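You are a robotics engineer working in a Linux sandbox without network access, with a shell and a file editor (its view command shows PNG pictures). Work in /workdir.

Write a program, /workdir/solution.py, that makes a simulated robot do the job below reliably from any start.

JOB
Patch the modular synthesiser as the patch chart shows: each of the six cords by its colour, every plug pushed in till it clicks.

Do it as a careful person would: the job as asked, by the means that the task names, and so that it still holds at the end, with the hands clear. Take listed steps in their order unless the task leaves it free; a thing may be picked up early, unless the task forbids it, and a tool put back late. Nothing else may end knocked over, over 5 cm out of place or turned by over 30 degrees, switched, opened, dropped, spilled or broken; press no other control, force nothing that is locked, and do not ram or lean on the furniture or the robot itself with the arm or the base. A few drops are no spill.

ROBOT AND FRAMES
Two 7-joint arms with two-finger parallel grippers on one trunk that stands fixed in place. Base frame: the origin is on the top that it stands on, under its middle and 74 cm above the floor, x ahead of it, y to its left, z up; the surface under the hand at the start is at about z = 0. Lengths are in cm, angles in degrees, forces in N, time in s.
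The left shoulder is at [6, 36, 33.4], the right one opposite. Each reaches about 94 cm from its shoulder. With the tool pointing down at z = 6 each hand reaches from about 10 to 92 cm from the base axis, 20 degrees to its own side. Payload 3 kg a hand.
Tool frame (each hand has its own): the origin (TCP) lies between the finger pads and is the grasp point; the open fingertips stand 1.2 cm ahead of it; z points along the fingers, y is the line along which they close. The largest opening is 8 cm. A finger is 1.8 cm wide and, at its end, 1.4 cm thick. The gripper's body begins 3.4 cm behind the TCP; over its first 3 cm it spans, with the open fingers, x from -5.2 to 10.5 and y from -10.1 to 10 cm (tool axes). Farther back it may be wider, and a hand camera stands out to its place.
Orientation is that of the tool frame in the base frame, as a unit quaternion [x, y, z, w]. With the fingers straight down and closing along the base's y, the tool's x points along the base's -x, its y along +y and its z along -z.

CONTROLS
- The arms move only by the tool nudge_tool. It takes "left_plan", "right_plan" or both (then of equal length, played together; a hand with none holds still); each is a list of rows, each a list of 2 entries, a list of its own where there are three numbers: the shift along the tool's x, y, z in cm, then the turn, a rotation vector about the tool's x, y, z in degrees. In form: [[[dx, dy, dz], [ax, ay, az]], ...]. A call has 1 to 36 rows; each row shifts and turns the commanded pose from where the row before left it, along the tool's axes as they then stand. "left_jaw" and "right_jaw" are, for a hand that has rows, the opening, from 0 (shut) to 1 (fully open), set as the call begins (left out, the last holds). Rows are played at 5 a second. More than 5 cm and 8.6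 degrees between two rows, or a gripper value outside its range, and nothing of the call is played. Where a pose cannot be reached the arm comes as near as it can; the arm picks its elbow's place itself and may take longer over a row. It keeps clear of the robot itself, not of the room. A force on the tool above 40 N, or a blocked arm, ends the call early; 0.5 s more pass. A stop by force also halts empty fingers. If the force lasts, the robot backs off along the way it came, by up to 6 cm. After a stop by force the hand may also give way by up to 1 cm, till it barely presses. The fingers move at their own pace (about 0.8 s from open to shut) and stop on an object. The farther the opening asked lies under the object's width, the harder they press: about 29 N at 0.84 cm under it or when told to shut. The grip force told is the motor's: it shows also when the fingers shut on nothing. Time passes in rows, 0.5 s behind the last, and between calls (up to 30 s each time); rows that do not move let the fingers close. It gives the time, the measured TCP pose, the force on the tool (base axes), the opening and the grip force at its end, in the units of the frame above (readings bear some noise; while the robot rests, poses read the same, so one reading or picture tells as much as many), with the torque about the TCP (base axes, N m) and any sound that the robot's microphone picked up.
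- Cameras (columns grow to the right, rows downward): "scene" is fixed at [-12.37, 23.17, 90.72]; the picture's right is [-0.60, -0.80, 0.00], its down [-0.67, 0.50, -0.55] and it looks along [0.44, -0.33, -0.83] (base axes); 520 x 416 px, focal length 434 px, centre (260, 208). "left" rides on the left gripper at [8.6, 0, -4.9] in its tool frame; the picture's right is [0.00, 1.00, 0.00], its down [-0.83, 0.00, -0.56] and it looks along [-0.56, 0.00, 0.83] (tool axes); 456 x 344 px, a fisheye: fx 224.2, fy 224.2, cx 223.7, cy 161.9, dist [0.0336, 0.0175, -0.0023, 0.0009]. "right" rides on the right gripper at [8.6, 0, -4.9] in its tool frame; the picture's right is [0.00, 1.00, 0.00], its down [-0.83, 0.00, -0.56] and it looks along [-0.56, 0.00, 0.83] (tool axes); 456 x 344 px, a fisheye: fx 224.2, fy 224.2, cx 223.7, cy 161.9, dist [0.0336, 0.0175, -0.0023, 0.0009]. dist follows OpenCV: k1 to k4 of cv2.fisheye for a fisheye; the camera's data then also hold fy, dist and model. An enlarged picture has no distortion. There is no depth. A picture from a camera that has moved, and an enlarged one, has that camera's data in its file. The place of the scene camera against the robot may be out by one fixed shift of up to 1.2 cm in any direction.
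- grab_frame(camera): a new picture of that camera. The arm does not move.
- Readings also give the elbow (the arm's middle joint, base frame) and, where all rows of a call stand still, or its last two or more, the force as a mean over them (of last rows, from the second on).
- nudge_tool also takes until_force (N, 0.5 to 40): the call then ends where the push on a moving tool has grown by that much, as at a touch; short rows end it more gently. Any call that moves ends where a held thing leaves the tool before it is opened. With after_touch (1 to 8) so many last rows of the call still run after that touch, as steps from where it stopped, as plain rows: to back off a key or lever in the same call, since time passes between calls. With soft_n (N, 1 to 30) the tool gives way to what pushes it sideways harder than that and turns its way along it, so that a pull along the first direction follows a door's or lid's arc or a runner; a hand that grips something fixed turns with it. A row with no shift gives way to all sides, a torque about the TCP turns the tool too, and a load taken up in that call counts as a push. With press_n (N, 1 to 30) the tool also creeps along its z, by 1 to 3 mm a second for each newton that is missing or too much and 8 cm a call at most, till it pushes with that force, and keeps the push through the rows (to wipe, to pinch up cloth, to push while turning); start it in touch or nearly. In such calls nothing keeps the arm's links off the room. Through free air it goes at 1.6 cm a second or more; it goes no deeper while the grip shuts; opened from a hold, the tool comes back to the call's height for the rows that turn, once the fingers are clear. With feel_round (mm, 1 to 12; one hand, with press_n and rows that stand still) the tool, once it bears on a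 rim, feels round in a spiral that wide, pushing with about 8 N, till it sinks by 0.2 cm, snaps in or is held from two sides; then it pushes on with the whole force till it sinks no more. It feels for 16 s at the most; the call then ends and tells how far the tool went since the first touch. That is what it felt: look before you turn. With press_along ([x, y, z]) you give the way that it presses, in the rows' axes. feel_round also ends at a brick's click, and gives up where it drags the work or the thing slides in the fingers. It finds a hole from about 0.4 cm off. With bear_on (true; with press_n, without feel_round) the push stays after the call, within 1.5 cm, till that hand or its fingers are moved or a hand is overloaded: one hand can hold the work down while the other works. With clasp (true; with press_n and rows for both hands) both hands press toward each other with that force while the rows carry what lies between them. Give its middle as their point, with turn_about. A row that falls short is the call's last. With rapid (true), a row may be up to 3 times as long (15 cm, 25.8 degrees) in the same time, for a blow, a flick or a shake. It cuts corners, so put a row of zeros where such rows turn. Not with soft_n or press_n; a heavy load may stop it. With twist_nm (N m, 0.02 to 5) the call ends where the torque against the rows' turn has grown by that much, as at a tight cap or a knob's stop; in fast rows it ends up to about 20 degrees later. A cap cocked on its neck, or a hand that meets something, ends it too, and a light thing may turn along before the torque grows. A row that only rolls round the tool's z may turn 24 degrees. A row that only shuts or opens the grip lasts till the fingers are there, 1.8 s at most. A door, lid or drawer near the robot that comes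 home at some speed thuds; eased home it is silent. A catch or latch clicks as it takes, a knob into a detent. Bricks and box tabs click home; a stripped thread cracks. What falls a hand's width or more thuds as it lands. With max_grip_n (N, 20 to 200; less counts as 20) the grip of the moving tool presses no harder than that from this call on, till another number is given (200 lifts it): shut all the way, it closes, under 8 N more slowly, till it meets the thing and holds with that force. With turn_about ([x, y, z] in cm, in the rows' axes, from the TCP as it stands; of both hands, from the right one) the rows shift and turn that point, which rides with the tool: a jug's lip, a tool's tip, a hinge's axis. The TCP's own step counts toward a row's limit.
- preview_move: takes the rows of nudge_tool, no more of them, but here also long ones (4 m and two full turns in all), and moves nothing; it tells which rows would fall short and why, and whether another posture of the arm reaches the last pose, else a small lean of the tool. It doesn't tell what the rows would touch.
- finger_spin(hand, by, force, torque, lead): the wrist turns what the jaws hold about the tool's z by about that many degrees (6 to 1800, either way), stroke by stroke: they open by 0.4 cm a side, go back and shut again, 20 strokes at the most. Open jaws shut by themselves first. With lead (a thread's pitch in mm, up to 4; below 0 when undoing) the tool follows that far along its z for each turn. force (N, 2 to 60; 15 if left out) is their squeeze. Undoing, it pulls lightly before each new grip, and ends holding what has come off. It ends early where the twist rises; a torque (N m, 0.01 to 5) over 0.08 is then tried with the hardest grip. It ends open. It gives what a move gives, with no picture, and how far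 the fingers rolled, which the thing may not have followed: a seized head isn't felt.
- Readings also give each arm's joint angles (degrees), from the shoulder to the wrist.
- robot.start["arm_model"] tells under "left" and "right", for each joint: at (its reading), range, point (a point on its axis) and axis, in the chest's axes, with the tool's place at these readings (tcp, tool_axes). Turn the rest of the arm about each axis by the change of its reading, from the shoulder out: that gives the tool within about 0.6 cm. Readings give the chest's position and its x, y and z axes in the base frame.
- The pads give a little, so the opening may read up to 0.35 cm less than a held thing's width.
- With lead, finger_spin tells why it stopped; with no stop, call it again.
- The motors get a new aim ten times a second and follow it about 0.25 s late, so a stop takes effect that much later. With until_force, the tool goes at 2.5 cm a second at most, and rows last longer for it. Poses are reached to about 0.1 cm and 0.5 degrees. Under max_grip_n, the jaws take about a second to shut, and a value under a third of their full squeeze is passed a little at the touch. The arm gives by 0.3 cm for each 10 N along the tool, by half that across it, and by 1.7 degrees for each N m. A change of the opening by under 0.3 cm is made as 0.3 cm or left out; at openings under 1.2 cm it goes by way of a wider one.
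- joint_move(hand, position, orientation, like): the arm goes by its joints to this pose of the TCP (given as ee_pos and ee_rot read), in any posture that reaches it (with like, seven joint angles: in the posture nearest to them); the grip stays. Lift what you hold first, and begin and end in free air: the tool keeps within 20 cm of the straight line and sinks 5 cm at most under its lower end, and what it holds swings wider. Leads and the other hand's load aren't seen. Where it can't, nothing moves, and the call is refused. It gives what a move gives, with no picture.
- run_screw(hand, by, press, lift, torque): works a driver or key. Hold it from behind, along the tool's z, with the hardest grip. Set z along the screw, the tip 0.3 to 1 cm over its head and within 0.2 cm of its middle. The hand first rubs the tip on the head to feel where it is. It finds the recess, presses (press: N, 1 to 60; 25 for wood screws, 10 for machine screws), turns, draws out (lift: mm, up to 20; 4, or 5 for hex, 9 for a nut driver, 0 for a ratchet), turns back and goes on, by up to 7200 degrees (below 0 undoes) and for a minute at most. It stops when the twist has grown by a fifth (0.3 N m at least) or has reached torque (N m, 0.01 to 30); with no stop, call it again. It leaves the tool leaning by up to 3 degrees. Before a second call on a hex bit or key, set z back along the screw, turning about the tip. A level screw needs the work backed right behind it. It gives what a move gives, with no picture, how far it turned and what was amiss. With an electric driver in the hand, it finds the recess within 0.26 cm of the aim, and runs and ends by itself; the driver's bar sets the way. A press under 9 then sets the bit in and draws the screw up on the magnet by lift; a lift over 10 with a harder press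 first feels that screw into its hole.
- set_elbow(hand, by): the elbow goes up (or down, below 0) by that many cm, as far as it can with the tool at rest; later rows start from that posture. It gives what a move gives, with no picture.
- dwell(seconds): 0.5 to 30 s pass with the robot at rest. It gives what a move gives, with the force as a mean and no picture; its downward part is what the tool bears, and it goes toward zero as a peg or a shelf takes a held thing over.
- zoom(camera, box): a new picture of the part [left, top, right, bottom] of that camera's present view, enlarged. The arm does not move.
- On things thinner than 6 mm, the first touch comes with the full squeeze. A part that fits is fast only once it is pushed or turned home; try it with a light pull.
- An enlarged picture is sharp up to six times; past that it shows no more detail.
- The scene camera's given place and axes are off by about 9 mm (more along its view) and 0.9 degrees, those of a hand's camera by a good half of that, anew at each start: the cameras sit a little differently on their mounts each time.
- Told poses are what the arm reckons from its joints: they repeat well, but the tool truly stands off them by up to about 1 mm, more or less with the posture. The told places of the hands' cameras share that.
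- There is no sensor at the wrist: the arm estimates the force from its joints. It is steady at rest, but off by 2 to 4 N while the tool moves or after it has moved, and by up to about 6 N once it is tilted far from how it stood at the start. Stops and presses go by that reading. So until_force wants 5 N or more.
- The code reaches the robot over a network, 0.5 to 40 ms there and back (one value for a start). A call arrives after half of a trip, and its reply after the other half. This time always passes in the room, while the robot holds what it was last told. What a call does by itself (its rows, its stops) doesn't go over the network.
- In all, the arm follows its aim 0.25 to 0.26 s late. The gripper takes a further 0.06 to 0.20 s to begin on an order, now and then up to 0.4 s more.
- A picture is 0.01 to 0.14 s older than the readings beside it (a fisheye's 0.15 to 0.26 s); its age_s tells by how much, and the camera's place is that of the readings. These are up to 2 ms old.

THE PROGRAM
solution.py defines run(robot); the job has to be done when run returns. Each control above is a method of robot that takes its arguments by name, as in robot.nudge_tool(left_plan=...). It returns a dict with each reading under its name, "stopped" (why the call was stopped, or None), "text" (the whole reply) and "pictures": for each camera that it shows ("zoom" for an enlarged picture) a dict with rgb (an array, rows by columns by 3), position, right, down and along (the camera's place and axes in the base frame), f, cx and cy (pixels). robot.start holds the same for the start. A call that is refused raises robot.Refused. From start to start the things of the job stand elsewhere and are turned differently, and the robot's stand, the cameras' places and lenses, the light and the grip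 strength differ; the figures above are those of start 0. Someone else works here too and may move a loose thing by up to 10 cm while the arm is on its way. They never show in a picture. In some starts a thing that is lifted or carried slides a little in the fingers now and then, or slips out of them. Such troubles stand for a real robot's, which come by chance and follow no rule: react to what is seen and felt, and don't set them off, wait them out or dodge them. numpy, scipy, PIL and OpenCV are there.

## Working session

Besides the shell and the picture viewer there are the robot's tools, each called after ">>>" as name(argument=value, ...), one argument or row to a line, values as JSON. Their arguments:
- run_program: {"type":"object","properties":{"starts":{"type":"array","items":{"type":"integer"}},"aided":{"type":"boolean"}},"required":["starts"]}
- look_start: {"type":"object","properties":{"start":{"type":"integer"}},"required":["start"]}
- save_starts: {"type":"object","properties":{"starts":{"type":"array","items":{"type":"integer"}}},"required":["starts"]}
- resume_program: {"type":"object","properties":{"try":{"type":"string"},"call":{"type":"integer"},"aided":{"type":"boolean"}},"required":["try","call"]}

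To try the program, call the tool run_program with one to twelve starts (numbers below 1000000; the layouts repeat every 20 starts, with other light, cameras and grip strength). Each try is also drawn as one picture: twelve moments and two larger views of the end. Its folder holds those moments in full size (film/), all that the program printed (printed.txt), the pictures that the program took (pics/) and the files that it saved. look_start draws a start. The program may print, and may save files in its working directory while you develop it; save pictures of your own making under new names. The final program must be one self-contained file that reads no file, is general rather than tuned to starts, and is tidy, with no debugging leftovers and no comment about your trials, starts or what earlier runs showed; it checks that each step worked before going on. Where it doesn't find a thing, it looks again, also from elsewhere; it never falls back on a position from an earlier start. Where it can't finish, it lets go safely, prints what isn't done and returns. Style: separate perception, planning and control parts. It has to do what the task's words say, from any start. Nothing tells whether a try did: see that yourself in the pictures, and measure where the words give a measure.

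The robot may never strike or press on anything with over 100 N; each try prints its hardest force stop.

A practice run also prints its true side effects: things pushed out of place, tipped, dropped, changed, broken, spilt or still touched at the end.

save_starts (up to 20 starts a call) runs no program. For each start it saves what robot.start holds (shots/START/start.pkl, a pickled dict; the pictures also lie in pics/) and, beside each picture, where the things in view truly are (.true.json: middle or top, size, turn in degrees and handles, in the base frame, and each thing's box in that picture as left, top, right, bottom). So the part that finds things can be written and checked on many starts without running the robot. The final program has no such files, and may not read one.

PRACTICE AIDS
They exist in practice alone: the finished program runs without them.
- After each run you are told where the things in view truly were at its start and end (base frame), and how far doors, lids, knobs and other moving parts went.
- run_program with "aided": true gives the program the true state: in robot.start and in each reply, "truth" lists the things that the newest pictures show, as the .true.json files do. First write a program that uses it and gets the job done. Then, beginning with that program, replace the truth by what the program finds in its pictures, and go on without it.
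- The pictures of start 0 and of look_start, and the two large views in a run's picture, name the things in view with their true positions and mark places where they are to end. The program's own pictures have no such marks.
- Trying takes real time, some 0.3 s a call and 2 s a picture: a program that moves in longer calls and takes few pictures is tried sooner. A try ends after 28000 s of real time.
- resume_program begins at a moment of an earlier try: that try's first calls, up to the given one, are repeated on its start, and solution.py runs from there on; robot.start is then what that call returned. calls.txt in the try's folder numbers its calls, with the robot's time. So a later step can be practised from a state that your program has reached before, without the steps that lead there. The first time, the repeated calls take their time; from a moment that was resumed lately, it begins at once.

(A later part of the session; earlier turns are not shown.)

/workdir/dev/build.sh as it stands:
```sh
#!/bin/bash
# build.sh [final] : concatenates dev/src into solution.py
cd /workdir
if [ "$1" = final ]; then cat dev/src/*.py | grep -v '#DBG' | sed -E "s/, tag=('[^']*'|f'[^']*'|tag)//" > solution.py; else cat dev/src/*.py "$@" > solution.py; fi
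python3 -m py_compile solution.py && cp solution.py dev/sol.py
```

```bash
cd /workdir; dev/build.sh final; cp solution.py dev/final_032.py; cat dev/src/*.py > dev/sol.py; python3 dev/seq.py 032; grep -l "BUG\|HOOKED" runs/032_*/log.txt; grep -c "hooked?" runs/032_*/log.txt | tr '\n' ' '
```

```text
132 (Rc0/2) gR1+ gR1+ (Rb1/1) oR0+ oR1+ (Lb303/6) (Rb1/1) rR1+ rR1+ yR2+ yR3+ bR2+ bR3+ (Rb301/1) pR1+ pR1+ CHECK0.58
133 (Rc2/7) (Rb3/4) gR2 !~ gR6 !~ (Rc0/4) gR1 !~ gR3 !~ gR5 !~ gR6 !~ !nhcti (Rb1/1) !~ (Rb1/2) !~ (Rc302/2) !~ (Rc2/4) !~ (Rc1/5) !~ (Rc1/6) !~ (Rb1/2) !~ oR2 !~ (Lb552/4) (Rb4/1) rR3 !~ rR6 !~ (Rc1/12) !~ rR10 !~ rR11+ rR3+ (Rs1/4) (Rb1/3) yR4 !tpsbi yR1+ yR3 R+ (Rb1/5) bR1 !tpdnf (Rb2/3) (Lb301/6) bR1+ bR2+ (Rb303/5) (Rb4/3) (Rb552/5) !tfcos pR4/6/0+ (Rs2/4) (Rs3/3) pR11+ CHECK0.58 gR4/12/0 !~ gR5/12/0 !~ gR6/12/0 !iledn gR2/12/0 !idnll gR6/12/0 !idnll gR9/12/0 !~ (Rs2/9) !idnll (Rb2/3) !tfcos (Rb2/11) !~ (Rc2/9) ~thud, thud, thud !nhcti !nhcti !Lftcncc (Rc301/2) !~ !nhcti !nhcti !nhcti CHECK0.7 !nhcti !nhcti !nhcti !Lftcncc !nhcti !nhcti !nhcti CHECK0.72
134 (Rs302/1) !tfcos (Rb1/2) gR2 <45N>+ gR1+ (Lb1/2) oL1+ oR1+ (Lc1/5) rL3/8/0+ (Lb4/3) (Lb2/6) rL1+ (Rb4/4) yL2/8/2+ yL3--- !tpdnc (Lb302/6) !tfcos (Lb551/7) !tlhfs R (Ls552/5) !tfcos yL3+ bL2 <40N>+ bL2+ pR2+ pL3+ CHECK0.62
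135 (Rc0/8) <40N> (Rc0/4) gR2/6/0+ gR1+ (Lc3/9) R oR3+ oR3+ (Rc302/4) rR2+ rR3+ yR2+ yR3+ (Lb1/7) bL2+ bR2+ (Rb1/4) pR2+ pR1+ CHECK0.88
136 (Rb0/2) gR0/5/0+ (Rb552/1) gR1+ (Rb1/2) oR0+ oR1+ (Rc4/4) rR2+ rR2+ (Rc1/3) yR0+ yR3+ (Ls1/2) !tfcos (Rb551/1) bR0+ bR1+ T T T (Rb1/1) pR2+ pR1+ CHECK0.63
137 (Rc0/3) gR2+ gR1+ oR3+ oR1+ (Lb552/3) rR1+ rR2+ yR2+ yR3+ bR1+ bR3+ (Rb301/1) pR1+ pR1+ T T T T T !achtl T T T T T !Gcachtl T T T T T !Gcachtl T T T T T !Gcachtl T T T T T !Gcachtl ~pop, thud CHECK0.61{'OSCILLATOR TRIANGLE'} !Lftcncc (Rb552/4) bR2+ CHECK0.88
138 (Rc0/9) gR3 R+ gR1+ (Lb3/6) !siitw (Ls2/4) oR2 <40N>+ oR1+ (Rb4/3) rR3 <42N>+ rR1+ yR4+ yR1+ (Ls1/3) !tfcos (Ls0/4) !tfcos (Lb300/2) bR1+ bR1+ pR1+ pR2+ CHECK0.8
139 (Lc305/9) gR1+ (Lb2/2) gL1+ (Ls2/5) oR3+ oR1+ (Rc4/4) (Rb301/2) rR2+ rR1+ (Rb3/8) yR4+ yL4+ (Lb1/2) bR2+ bR3+ pR2+ pR1+ CHECK0.85
141 (Rc0/6) gR2/9/0+ gR2+ (Rc0/5) oR3+ oR2+ (Rc4/7) rR0+ rR1+ yR2+ yR2+ (Lb300/1) bR1 <40N>+ bR3+ pR2/2/3+ pR3+ CHECK0.84
145 (Rc0/3) gR0/8/0+ (Rb1/3) gR2+ (Rb2/3) oR0 R+ oR3+ rR2+ rR1+ yR2+ yR3+ (Lb0/2) bR1+ bR1+ pR2+ pR1+ CHECK0.85
146 (Lc304/10) gR1 !iledn gR0/5/0 !iledn gR0+ (Lb553/5) !tfcos (Rb552/5) gR3 !tlhhl gR2+ (Lb3/5) oR1/7/0+ oR4+ (Rb4/3) rR3 !tlhhl rR1 ~thud+ rR1+ (Rb2/3) yR3+ yR1+ bR1+ bR1+ pR1+ pR2+ CHECK0.92
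147 (Lc3/10) ~thud gR4+ (Rb551/8) (Lb301/2) !tlhfs !Gctlhfs !Gctlhfs T T T T T !Gcachtl !Lftctla <56N> !Lftctla UNP ~pop gR4 !iledn gR1 !iledn gR1 !iledn gR0+ (Rb551/2) !tfcos (Rb1/3) oR1+ oR1+ (Rc304/7) rR4+ (Rb1/1) rR2+ yR2+ yR2+ bR1+ bR2+ (Rs1/2) <40N> !siitw (Lc2/9) (Rb1/3) pR1+ pR2 !tpko2 !Gctlhfs !Gctlhfs pR4 !tlhfs !Gctlhfs !Gctlhfs (Rb551/4) !tfcos (Rb301/4) pR5+ T T T T T !achtl <57N> !Latptla !Latptla <48N> !Latptla <49N> !Latptla CHECK0.0 <96N> T T (Rb303/3) !~ gR2 !tfcos (Lb554/4) !~ (Lb553/2) !tfcos (Rs3011/6) UNP ~pop T (Rb4/3) gR1 !iledn (Rb1/4) gR3 R+ (Rs555/4) !idnll (Lb5511/1) !tfcos CHECK0.84 gR2 !siitw gR5 <40N> !siitw (Rb303/2) gR1+ CHECK0.77
runs/032_start132/log.txt:5 runs/032_start133/log.txt:18 runs/032_start134/log.txt:8 runs/032_start135/log.txt:6 runs/032_start136/log.txt:7 runs/032_start137/log.txt:4 runs/032_start138/log.txt:4 runs/032_start139/log.txt:7 runs/032_start141/log.txt:4 runs/032_start145/log.txt:4 runs/032_start146/log.txt:9 runs/032_start147/log.txt:18 
```

```bash
cd /workdir; ls; ls dev; wc -l dev/src/*
```

```text
__pycache__
dev
pics
runs
shots
solution.py
start0
tmp
ba.py
build.sh
ch0.py
dl.py
e1.py
e2.py
e27.py
e3.py
e4.py
e5.py
e6.py
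e7.py
ed.py
final_032.py
geo.py
ins.py
k1.py
kin.py
layouts.pkl
lg.sh
lib.py
mock.py
mont.py
notlie.py
nw.py
p1.py
p2.py
pl.sh
seq.py
show.py
sm.sh
sol.py
sol_old.py
src
src_023
src_024
src_025
src_026
src_027
src_032
src_pre030
t1.py
t10.py
t11.py
t12.py
t13.py
t14.py
t15.py
t16.py
t17.py
t18.py
t19.py
t2.py
t20.py
t21.py
t22.py
t23.py
t24.py
t25.py
t26.py
t27.py
t28.py
t29.py
t3.py
t30.py
t31.py
t32.py
t33.py
t34.py
t35.py
t36.py
t37.py
t38.py
t4.py
t5.py
t6.py
t7.py
t8.py
t9.py
tf.py
x.py
x1.py
x2.py
x3.py
   162 dev/src/10_base.py
   505 dev/src/20_see.py
   664 dev/src/30_plan.py
   152 dev/src/40_ctrl.py
   799 dev/src/50_task.py
  2282 total
```

```bash
cd /workdir; python3 dev/seq.py 032
```

```text
132 (Rc0/2) gR1+ gR1+ (Rb1/1) oR0+ oR1+ (Lb303/6) (Rb1/1) rR1+ rR1+ yR2+ yR3+ bR2+ bR3+ (Rb301/1) pR1+ pR1+ CHECK0.58
133 (Rc2/7) (Rb3/4) gR2 !~ gR6 !~ (Rc0/4) gR1 !~ gR3 !~ gR5 !~ gR6 !~ !nhcti (Rb1/1) !~ (Rb1/2) !~ (Rc302/2) !~ (Rc2/4) !~ (Rc1/5) !~ (Rc1/6) !~ (Rb1/2) !~ oR2 !~ (Lb552/4) (Rb4/1) rR3 !~ rR6 !~ (Rc1/12) !~ rR10 !~ rR11+ rR3+ (Rs1/4) (Rb1/3) yR4 !tpsbi yR1+ yR3 R+ (Rb1/5) bR1 !tpdnf (Rb2/3) (Lb301/6) bR1+ bR2+ (Rb303/5) (Rb4/3) (Rb552/5) !tfcos pR4/6/0+ (Rs2/4) (Rs3/3) pR11+ CHECK0.58 gR4/12/0 !~ gR5/12/0 !~ gR6/12/0 !iledn gR2/12/0 !idnll gR6/12/0 !idnll gR9/12/0 !~ (Rs2/9) !idnll (Rb2/3) !tfcos (Rb2/11) !~ (Rc2/9) ~thud, thud, thud !nhcti !nhcti !Lftcncc (Rc301/2) !~ !nhcti !nhcti !nhcti CHECK0.7 !nhcti !nhcti !nhcti !Lftcncc !nhcti !nhcti !nhcti CHECK0.72
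134 (Rs302/1) !tfcos (Rb1/2) gR2 <45N>+ gR1+ (Lb1/2) oL1+ oR1+ (Lc1/5) rL3/8/0+ (Lb4/3) (Lb2/6) rL1+ (Rb4/4) yL2/8/2+ yL3--- !tpdnc (Lb302/6) !tfcos (Lb551/7) !tlhfs R (Ls552/5) !tfcos yL3+ bL2 <40N>+ bL2+ pR2+ pL3+ CHECK0.62
135 (Rc0/8) <40N> (Rc0/4) gR2/6/0+ gR1+ (Lc3/9) R oR3+ oR3+ (Rc302/4) rR2+ rR3+ yR2+ yR3+ (Lb1/7) bL2+ bR2+ (Rb1/4) pR2+ pR1+ CHECK0.88
136 (Rb0/2) gR0/5/0+ (Rb552/1) gR1+ (Rb1/2) oR0+ oR1+ (Rc4/4) rR2+ rR2+ (Rc1/3) yR0+ yR3+ (Ls1/2) !tfcos (Rb551/1) bR0+ bR1+ T T T (Rb1/1) pR2+ pR1+ CHECK0.63
137 (Rc0/3) gR2+ gR1+ oR3+ oR1+ (Lb552/3) rR1+ rR2+ yR2+ yR3+ bR1+ bR3+ (Rb301/1) pR1+ pR1+ T T T T T !achtl T T T T T !Gcachtl T T T T T !Gcachtl T T T T T !Gcachtl T T T T T !Gcachtl ~pop, thud CHECK0.61{'OSCILLATOR TRIANGLE'} !Lftcncc (Rb552/4) bR2+ CHECK0.88
138 (Rc0/9) gR3 R+ gR1+ (Lb3/6) !siitw (Ls2/4) oR2 <40N>+ oR1+ (Rb4/3) rR3 <42N>+ rR1+ yR4+ yR1+ (Ls1/3) !tfcos (Ls0/4) !tfcos (Lb300/2) bR1+ bR1+ pR1+ pR2+ CHECK0.8
139 (Lc305/9) gR1+ (Lb2/2) gL1+ (Ls2/5) oR3+ oR1+ (Rc4/4) (Rb301/2) rR2+ rR1+ (Rb3/8) yR4+ yL4+ (Lb1/2) bR2+ bR3+ pR2+ pR1+ CHECK0.85
141 (Rc0/6) gR2/9/0+ gR2+ (Rc0/5) oR3+ oR2+ (Rc4/7) rR0+ rR1+ yR2+ yR2+ (Lb300/1) bR1 <40N>+ bR3+ pR2/2/3+ pR3+ CHECK0.84
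145 (Rc0/3) gR0/8/0+ (Rb1/3) gR2+ (Rb2/3) oR0 R+ oR3+ rR2+ rR1+ yR2+ yR3+ (Lb0/2) bR1+ bR1+ pR2+ pR1+ CHECK0.85
146 (Lc304/10) gR1 !iledn gR0/5/0 !iledn gR0+ (Lb553/5) !tfcos (Rb552/5) gR3 !tlhhl gR2+ (Lb3/5) oR1/7/0+ oR4+ (Rb4/3) rR3 !tlhhl rR1 ~thud+ rR1+ (Rb2/3) yR3+ yR1+ bR1+ bR1+ pR1+ pR2+ CHECK0.92
147 (Lc3/10) ~thud gR4+ (Rb551/8) (Lb301/2) !tlhfs !Gctlhfs !Gctlhfs T T T T T !Gcachtl !Lftctla <56N> !Lftctla UNP ~pop gR4 !iledn gR1 !iledn gR1 !iledn gR0+ (Rb551/2) !tfcos (Rb1/3) oR1+ oR1+ (Rc304/7) rR4+ (Rb1/1) rR2+ yR2+ yR2+ bR1+ bR2+ (Rs1/2) <40N> !siitw (Lc2/9) (Rb1/3) pR1+ pR2 !tpko2 !Gctlhfs !Gctlhfs pR4 !tlhfs !Gctlhfs !Gctlhfs (Rb551/4) !tfcos (Rb301/4) pR5+ T T T T T !achtl <57N> !Latptla !Latptla <48N> !Latptla <49N> !Latptla CHECK0.0 <96N> T T (Rb303/3) !~ gR2 !tfcos (Lb554/4) !~ (Lb553/2) !tfcos (Rs3011/6) UNP ~pop T (Rb4/3) gR1 !iledn (Rb1/4) gR3 R+ (Rs555/4) !idnll (Lb5511/1) !tfcos CHECK0.84 gR2 !siitw gR5 <40N> !siitw (Rb303/2) gR1+ CHECK0.77
```

```bash
cd /workdir; sed -n 1,420p dev/src/50_task.py
```

```text
def in_tool(view, tool):
    """A view with its camera given in a tool's frame."""
    return view.placed(inverse(tool) @ view.pose)


class Job:
    """Leads the robot through the job and keeps what is known of it."""

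    def __init__(self, robot):
        self.rig, self.motion = Rig(robot), Motion(robot.start)
        self.world, self.planner = self.motion.world, None
        self.troubles = (Mishap, robot.Refused, ValueError)
        self.panels, self.patch = {}, {}
        self.seated, self.hints, self.held, self.pulled, self.tugged = {}, {}, None, 0, set()
        self.seen, self.failures = dict.fromkeys(CORD_COLOURS, UNSEEN), {colour: [] for colour in CORD_COLOURS}

    # ---------------------------------------------------------------------------- getting about

    def follow(self, hand, joints, pose=None, rule=None):
        """Takes an arm to a posture by a free way; False if none is found."""
        rig = self.rig
        ways = (self.motion.route(hand, rig.joints(hand), joints, rig.width(hand), rig.postures(), rule) for _ in range(3))
        way = next(filter(None, ways), None)
        if way is None:
            log('   NOWAY', hand, rig.joints(hand).tolist(), joints.round(1).tolist(), rig.joints(OTHER[hand]).tolist())  #DBG
            return False
        poses = self.motion.arms[hand].forward(np.array(way))[0]
        if pose is not None:
            poses[-1] = pose
        for pose, joints in zip(poses, way):
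            self.swing(hand, pose, joints)
        return True

    def travel(self, hand, joints, pose=None, rule=None):
        """The same, but it has to arrive; the other arm makes room if need be, unless it holds something."""
        other_is_free = not self.held or self.held[0] == hand
        if not (self.follow(hand, joints, pose, rule)
                or other_is_free and self.follow(OTHER[hand], PARKED[OTHER[hand]]) and self.follow(hand, joints, pose, rule)):
            raise Mishap(f"no free way for the {hand} arm")

    def swing(self, hand, pose, joints, halvings=3):
        """A joint move; one that the robot refuses is halved, and its last bit is made on a straight line."""
        rig = self.rig
        if rig.swing(hand, pose, joints):
            return
        if not halvings:
            self.motion.shunned[hand].append(joints)
            return rig.move(hand, pose, step=2.0)
        middle = (rig.joints(hand) + joints) / 2
        self.swing(hand, self.motion.arms[hand].forward(middle[None])[0][0], middle, halvings - 1)
        self.swing(hand, pose, joints, halvings - 1)

    def lift(self, hand, *targets):
        """Leads a hand gently up through targets; where a cord catches it, slips out sideways and goes on from there."""
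        rig = self.rig
        if not rig.go(hand, *targets, step=1.0, until_force=TUG):
            return
        self.tugged |= {jack for jack in self.seated if length((self.planner.mouth(jack) - origin(rig.pose(hand)))[:2]) < 8}
        for x, y in ((0, 0), (-7, 0), (0, 8), (0, -16), (7, 8)):
            here = rig.pose(hand)
            log('   TUG', hand, origin(here), rig.force(hand), x, y)  #DBG
            aside = lifted(here @ shift(x, y), here[2, 3] - 2)
            if (x or y) and aside[2, 3] > LOOP_HEIGHT and self.motion.fits(aside, PICK_OPENING):
                rig.go(hand, shift(z=-2) @ here, aside, step=1.0, until_force=TUG)
            if not rig.go(hand, lifted(rig.pose(hand), targets[-1][2, 3]), targets[-1], step=1.0, until_force=TUG):
                return
        raise Mishap(f"a cord holds the {hand} hand back")

    def rise(self, hand, height=OUT_OF_LOOPS):
        if self.rig.pose(hand)[2, 3] < height - 1:
            self.lift(hand, lifted(self.rig.pose(hand), height))

    def enter(self, chain, rule=None):
        self.travel(chain.hand, chain.joints[0], chain.poses[0], rule)

    def park(self, hand):
        if np.abs(self.rig.joints(hand) - PARKED[hand]).max() > 5:
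            self.travel(hand, PARKED[hand])

    def viewpoint(self, hand, target, distance, direction=UP, spread=15):
        rig = self.rig
        return self.motion.viewpoint(hand, rig.mount(hand), np.asarray(target, float), distance, direction, spread, rig.postures())

    def watch(self, target, distance, direction=UP, spread=15):
        """Brings whichever camera can do it best to look at a target, and returns its hand."""
        for _ in range(2):
            chain = min((self.viewpoint(hand, target, distance, direction, spread) for hand in HANDS),
                        key=lambda chain: chain.cost)
            if chain.cost < 6:
                break
            for hand in HANDS:
                self.park(hand)
        if np.isinf(chain.cost):
            raise Mishap("no camera can get there")
        self.enter(chain)
        return chain.hand

    # ---------------------------------------------------------------------------- the survey

    def survey(self):
        """Finds the synthesiser, the chart and the cords, and calibrates both cameras on the jacks."""
        rig, world = self.rig, self.world
        for hand in HANDS:
            rig.move(hand, lifted(rig.pose(hand), max(HANGING, rig.pose(hand)[2, 3])), step=4.5, opening=8)
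        extents = [self.motion.arms[hand].spheres(rig.joints(hand)[None], 8) for hand in HANDS]
        left, right = (max(FENCE_LEAST, (abs(centres[0, :, 1]) + radii)[BELOW_ELBOW].max() + 1) for centres, radii in extents)
        world.fence(left, -right)
        world.put("unseen things", shift(40), (25, 90, 14))
        world.put("unseen chart", shift(68), (22, 90, 31))
        panel, chart = self.find_furniture()
        middle = origin(panel)[1]
        world.drop("unseen")
        world.fence(max(FENCE_LEAST, middle + FENCE_ASIDE), min(-FENCE_LEAST, middle - FENCE_ASIDE))
        self.put_synth(panel)
        self.put_chart(chart)
        for side in (1, -1):
            world.put(f"unseen corner {side}", panel @ shift(44, side * 61), (25, 25, 7))
        for hand, side in zip(HANDS, (1, -1)):
            for x in (-16, 6):
                self.spot(hand, carry(panel, (x, side * 30, -PANEL_HEIGHT)), 17)
        for hand in HANDS:
            self.park(OTHER[hand])
            self.calibrate(hand)
        self.put_synth(self.panels["left"])
        self.read(chart)

    def find_furniture(self):
        rig, views, panel, chart = self.rig, [], None, None
        for x, y in ((28, 30), (34, 14), (24, 40)):
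            for hand, side in zip(HANDS, (1, -1)):
                chain = self.viewpoint(hand, (x, side * y, 0), 52)
                if np.isfinite(chain.cost):
                    self.enter(chain)
            for hand in HANDS:
                views.append(rig.look(hand, tag='survey'))
                rig.casts[hand] = colour_cast(views[-1], plane(np.eye(4), np.arange(10, 55), np.arange(-45, 45)))
            panel, chart = find_panel(views), find_chart(views)
            if panel is not None and chart is not None:
                return panel, chart
        raise Mishap("the synthesiser or its chart is not to be seen")

    def put_synth(self, panel):
        self.world.put("synth case", panel @ shift(z=-PANEL_HEIGHT / 2), CASE_HALF + (PANEL_HEIGHT / 2 + 0.3,))
        self.world.put("synth knobs", panel @ shift(KNOB_ROW), (1.3, MODULE_MIDDLES[0] + 1.3, 1.9))
        self.planner = Planner(self.motion, panel)

    def put_chart(self, chart):
        self.world.put("chart", chart @ shift(CHART_HEIGHT / 2, 0, -3), (CHART_HEIGHT / 2, CHART_HALF_WIDTH, 3), 1.5)

    def calibrate(self, hand):
        """Looks at the jacks with the hand rolled and shifted, to learn how its camera really sits."""
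        rig, panel = self.rig, self.planner.panel
        for _ in range(3):
            y, yaw, side = self.motion.rng.uniform([-12, -180, -1], [12, 180, 1], (150, 3)).T
            base, aside = (panel @ shift(-2, y + sign * 6.5 * np.sign(side), 11) @ turn("z", yaw) @ DOWNWARD for sign in (1, -1))
            poses = [base @ turn("z", roll) for roll in (-75, 0, 75)] + [aside @ turn("z", 20)]
            chain = self.motion.best(hand, poses, abs(y + 6.5 * np.sign(side)) / 12, 8, rig.joints(hand))
            if np.isinf(chain.cost):
                continue
            self.enter(chain)
            views = []
            for pose in chain.poses:
                if views:
                    rig.move(hand, pose)
                views.append(rig.look(hand, origin(lifted(pose, PANEL_HEIGHT)), 12, tag='cal'))
            found = calibrate(views, panel)
            if found:
                rig.corrections[hand], self.panels[hand] = rig.corrections[hand] @ found[0], found[1]
                return
        raise Mishap(f"the {hand} camera could not be calibrated")

    def read(self, chart):
        """Reads from the chart which jacks each cord joins."""
        for distance, aside in ((42, 0), (36, 0.35), (46, -0.35), (34, 0)):
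            target = carry(chart, (17, 0, 0))
            hand = self.watch(target, distance, chart[:3, 2] + 0.3 * UP + aside * chart[:3, 1])
            view = self.rig.look(hand, target, 24, tag='chart')
            found = find_chart([view])
            if found is not None:
                chart = refine_chart(view, found)[0]
                self.patch = read_chart(view, chart) or {}
                if self.patch:
                    log('patch', self.patch)  #DBG
                    return self.put_chart(chart)
        raise Mishap("the chart could not be read")

    # ---------------------------------------------------------------------------- finding plugs

    def table_points(self, middle, radius):
        """A raster of places round a point where a plug could lie."""
        span = np.arange(-radius, radius, 0.2)
        points = plane(shift(middle[0], middle[1], BARREL_RADIUS), span, span).reshape(-1, 3)
        return points[self.world.distance(points, ("table", "fence", "unseen")) > 0.5]

    def spot(self, hand, middle, radius):
        """Notes the plugs and cords that a hand's camera sees lying round a point."""
        view, points = self.rig.look(hand, middle, radius, tag='spot'), self.table_points(middle, 1.2 * radius)

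        def merged(found, known, apart):
            found = found[self.motion.in_sight(view.eye, origin(found), {})]
            kept = (length(origin(known) - middle) > 0.7 * radius) & (nearest(origin(known), origin(found)) > apart)
            return np.concatenate([found, known[kept]])

        for colour, known in self.seen.items():
            self.seen[colour] = Seen(*map(merged, look_for_cord(view, colour, points), known, (2.5, 1.5, 1.5, 1.5)))
        log('  known', {c: ([(origin(p)[:2].round(1).tolist(), round(float(heading(p[:3, 2])))) for p in s.plugs], len(s.pieces), len(s.marks), len(s.blobs)) for c, s in self.seen.items()})  #DBG

    def forget(self, colour, place):
        """Drops what was seen of a cord, but for a place at which to look for it."""
        self.seen[colour], self.hints[colour] = UNSEEN, place * [1, 1, 0]

    def locate(self, colour):
        """Looks for a cord's plugs where it was last; failing that, along the cord or all over the table."""
        seen, zones = self.seen[colour], list(carry(self.planner.panel, [(x, y, -PANEL_HEIGHT) for x, y in SEARCH_ZONES]))
        places = [origin(poses).mean(0) for poses in (seen.plugs[:len(self.open_jacks(colour))], seen.pieces) if len(poses)]
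        self.forget(colour, np.mean(places, 0) if places else self.hints.get(colour, zones[0]))
        zones = sorted(zones + [self.hints[colour]], key=lambda zone: length(zone - self.hints[colour]))
        followed = 0
        while zones and not len(self.seen[colour].plugs) and followed < 2:
            places = origin(self.seen[colour].pieces)
            if len(places):
                zone = places[length(places - places.mean(0)).argmax()] if followed else places.mean(0)
                followed += 1
            else:
                zone = zones.pop(0)
            try:
                self.spot(self.watch(zone, 40), zone, 17)
            except Mishap as mishap:
                self.report("Looking for the cord", mishap)

    def open_jacks(self, colour):
        return [jack for jack in self.patch.get(colour, (None, None)) if jack not in self.seated]

    def scene(self, colour):
        """What the planner has to know for one cord."""
        def gathered(part, colours):
            return origin(np.concatenate([getattr(self.seen[name], part) for name in colours] + [UNSEEN.marks]))

        jacks, seen, others = self.open_jacks(colour), self.seen[colour], set(CORD_COLOURS) - {colour}
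        anchor = next((self.planner.anchor(jack) for jack in self.patch[colour] if jack in self.seated), None)
        return Scene(seen._replace(plugs=seen.plugs[:len(jacks)]), jacks, anchor, self.seated, gathered("marks", others),
                     gathered("marks", others & set(self.seated.values())), gathered("blobs", CORD_COLOURS),
                     self.failures[colour], self.rig.postures())

    # ---------------------------------------------------------------------------- picking up and laying down

    def sight(self, colour, hand, thing, grasp):
        """A close view of a plug or piece of cord, and where it lies by that view."""
        is_cord = grasp.part == "cord"
        middle = carry(thing, (0, 0, 0 if is_cord else -BARREL_LENGTH / 2))
        view, points = self.rig.look(hand, middle, 5.5, tag='pick'), self.table_points(middle, 4)
        if is_cord:
            pieces = find_cord(view, tint(view, colour), points - (BARREL_RADIUS - CORD_RADIUS) * UP)
            found = [frame(origin(piece), way * piece[:3, 2], UP) for piece in pieces for way in (1, -1)]
        else:
            found = find_plugs(view, tint(view, colour), points)
        found = [pose for pose in found if length(origin(pose) - origin(thing)) < 2.5 and pose[:3, 2] @ thing[:3, 2] > 0.88]
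        if not found and not is_cord:
            found = [levelled(plug, grasp) for plug in search_plug([view], colour, thing)]
            log('  searched', search_plug.last, found and origin(found[0]))  #DBG
        if not found:
            raise Mishap("it does not lie where it did")
        return view, min(found, key=lambda pose: length(origin(pose) - origin(thing)))

    def approach(self, colour, hand, grasp):
        """Looks at a thing sidelong and from close above; returns its pose, and the tool's for grasping it."""
        self.rig.note = dict(colour=colour, part=grasp.part, thing=grasp.thing)  #DBG
        first, thing = self.sight(colour, hand, grasp.thing, grasp)
        above = thing @ grasp.hold @ shift(z=-3.5)
        if not self.motion.fits(above, grasp.opening, ("table",), 0.3):
            raise Mishap("there is no room for the hand where it lies")
        near_things = not self.motion.fits(above, grasp.opening, ("table",), -2.0)
        self.rig.move(hand, above, opening=grasp.opening, **(dict(until_force=15) if near_things else {}))
        second, thing = self.sight(colour, hand, thing, grasp)
        if grasp.part == "cord":
            return thing, thing @ grasp.hold
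        plug, share = fit_lying_plug([first, second], colour, thing)
        if share < 0.4:
            raise Mishap("it does not look like a plug from close by")
        level = levelled(plug, grasp)
        tool = lifted(level, BARREL_RADIUS) @ grasp.hold
        rise = level[2, 3] - BARREL_RADIUS
        rise = max(rise * (rise > 0.2), 0.2 * cord_under_fingers(second, tool, grasp.opening))
        log('  pick', colour, hand, origin(plug), 'pitch', np.degrees(np.arcsin(plug[2, 2])).round(1), 'rise', round(rise, 2), 'share', round(share, 2), 'vs planned', origin(plug) - origin(grasp.thing), true_plug(self.rig, colour, plug))  #DBG
        return plug, shift(z=rise) @ tool

    def pick(self, colour, grasp, chain):
        """Picks up a lying plug or cord; returns its pose in the tool frame."""
        rig, hand = self.rig, chain.hand
        self.forget(colour, origin(grasp.thing))
        self.failures[colour].append(origin(grasp.thing @ grasp.hold))
        self.park(OTHER[hand])
        self.enter(chain)
        rig.move(hand, chain.poses[1])
        thing, tool = self.approach(colour, hand, grasp)
        rig.move(hand, tool @ shift(z=-1.8), step=0.9)
        rig.go(hand, tool, step=0.4, until_force=12)
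        if length(origin(rig.pose(hand)) - origin(tool)) > 0.25:
            raise Mishap("something is in the way of the fingers")
        rig.grip(hand, 0)
        if not (self.grips(hand, grasp.part) or grasp.part == "sleeve" and self.grips(hand, "barrel")):
            raise Mishap("the fingers closed on something else")
        self.held, grip = (hand, grasp), squared_up(inverse(rig.pose(hand)) @ thing)
        self.lift(hand, tool @ shift(z=-2), *chain.poses[3:])
        self.failures[colour].pop()
        return grip

    def lower(self, chain):
        """Lets a hanging cord come to rest, then lays it down along a chain, but for its last step."""
        self.rig.call("dwell", seconds=3)
        self.rig.move(chain.hand, *chain.poses[1:-1], step=1.5)

    def lay(self, colour, staging, anchor):
        """Lays the held cord out where its plug can be taken."""
        rig, (hand, grasp), down = self.rig, self.held, staging.poses[-1]
        self.enter(staging, leash(origin(rig.pose(hand)), anchor))
        self.forget(colour, origin(staging.poses[0] if grasp.part == "cord" else down))
        if anchor is None:
            self.lower(staging)
        else:
            rig.move(hand, *staging.poses[1:-1], step=1.0, until_force=TUG)
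        rig.go(hand, shift(z=0.15) @ down, step=0.6, until_force=12)
        self.leave(colour, hand)

    def leave(self, colour, hand):
        """Lets go of a cord on the table and rises; while it comes along on a finger, brings it down and tries again."""
        rig, down = self.rig, self.rig.pose(hand)
        for attempt in range(3):
            if attempt:
                log('HOOKED', colour, rig.state['time_s'])  #DBG
                rig.go(hand, shift(z=1) @ down, step=1.0, until_force=TUG, opening=0.5)
            self.let_go(hand, self.motion.widest(down))
            self.rise(hand)
            if not hangs_on_finger(rig.look(hand, tag='left'), rig.pose(hand), rig.width(hand), colour):
                return
        raise Mishap(f"it hangs on the {hand} hand")

    def let_go(self, hand, opening):
        self.rig.grip(hand, opening)
        self.held = None

    def grips(self, hand, part):
        """Whether a hand's opening fits that part of a cord."""
        least, most = GRIPPED[part]
        return least <= self.rig.width(hand) <= most

    def check_hold(self, hand):
        if not self.grips(hand, "barrel"):
            raise Mishap(f"the {hand} hand has lost the barrel")

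    # ---------------------------------------------------------------------------- from hand to hand

    def measure(self, colour, hand, views, grip, foreign=()):
        """The held plug's pose in the tool frame by views given in that frame, or as it was if they don't show it."""
        found, share = fit_plug(views, colour, grip, (0.2, 0.03, 0.35, 0.7, 7), self.rig.width(hand), foreign)
        log('  measured', colour, hand, 'change', origin(inverse(grip) @ found), rotation_vector(inverse(grip) @ found), round(share, 2), true_grip(self.rig, colour, hand, found))  #DBG
        return found if share > LEAST_SHARE else grip

    def loose_end(self, colour, hand, landing):
        """Looks for a cord's plug round the place where it was to come down; returns it in a list, None if out of sight."""
        goal = carry(landing, (0, 0, -BARREL_LENGTH / 2))
        side = unit(self.motion.arms[hand].shoulder - goal)
        chains = (self.viewpoint(hand, goal, distance, UP + lean * side, 30) for distance, lean in ((38, 0), (48, 0.5), (60, 1)))
        chain = min(chains, key=lambda chain: chain.cost + squared(length(origin(chain.poses[0]) - goal) - 35, 20))
        log('   tail view', round(chain.cost, 1), goal, origin(chain.poses[0]))  #DBG
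        if np.isinf(chain.cost):
            return None
        self.enter(chain)
        self.rig.note = dict(colour=colour, landing=landing)  #DBG
        view = self.rig.look(hand, goal, 15, tag='tail')
        return find_plugs(view, tint(view, colour), self.table_points(goal, 15))[:1]

    def land(self, colour, plan, scene, idle):
        """Lays down the loose end of the held cord, and anew while the other hand sees that it can't be taken there."""
        offer, taker, planner = plan.offer, plan.take.hand, self.planner
        self.forget(colour, origin(plan.landing))
        for leeway in (0, 2, 4):
            self.lower(offer)
            self.check_hold(offer.hand)
            ends = self.loose_end(colour, taker, plan.landing)
            log('  tail', colour, 'planned', origin(plan.landing), heading(plan.landing[:3, 2]).round(), None if ends is None else (origin(ends), heading(ends[:, :3, 2]).round()), true_plug(self.rig, colour, plan.landing))  #DBG
            if ends is None:
                return
            if len(ends) and planner.will_do(ends[0], plan, scene, leeway + idle):
                return self.forget(colour, origin(ends[0]))
            self.park(taker)
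            self.lift(offer.hand, *offer.poses[-3::-1])
            offer = planner.relaying(offer, origin(ends[0]) - origin(plan.landing) if len(ends) else planner.short(plan.landing))
            log('RELAY', colour, origin(offer.poses[0]) - origin(plan.offer.poses[0]), self.rig.state['time_s'])  #DBG
            self.rig.move(offer.hand, offer.poses[0], step=1.5)
        if idle < 3:
            raise Mishap("its loose end does not come to lie well")
        self.lower(offer)

    def hand_over(self, colour, plan, grip):
        """Passes the plug to the other hand; returns its pose in that hand's frame."""
        rig, giver, taker = self.rig, plan.offer.hand, plan.take.hand
        self.check_hold(giver)
        rig.grip(taker, TAKE_OPENING)
        self.enter(plan.take)
        tool = rig.pose(giver)
        middle = carry(tool @ grip, (0, 0, -1))
        rig.note = dict(colour=colour, holder=giver, grip=grip)  #DBG
        views = [in_tool(rig.look(taker, middle, 3, tag='offer'), tool)]
        rig.move(taker, plan.take.poses[1])
        views += [in_tool(rig.look(hand, middle, 3, tag='offer'), tool) for hand in (taker, giver)]
        self.check_hold(giver)
        grip = self.measure(colour, giver, views, grip, (0, 1))
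        slide, pitch = origin(plan.grasp.hold @ grip)[2], rotation_vector(GIVE @ grip)[1]
        log('  offered', origin(GIVE @ grip), round(pitch, 1))  #DBG
        if abs(slide) > 0.65 or not -34 < pitch < 24:
            raise Mishap("the plug sits badly in the fingers")
        aim = grip @ shift(z=-PAD_MIDDLE) @ turn("y", np.clip(pitch, -8, 14) - pitch) @ shift(z=PAD_MIDDLE - slide)
        line_up, take = (tool @ aim @ plan.grasp.hold @ inverse(plan.offer.poses[-2]) @ pose for pose in plan.take.poses[2:4])
        rig.move(taker, between(*plan.take.poses[:2], 0.5), line_up, step=1.5)
        # Fingers that close on those of the giver try again a little farther back.
        for take in take @ shift(z=np.array([0, -0.17, -0.34])):
            rig.move(taker, take, step=0.7, until_force=14, opening=TAKE_OPENING)
```

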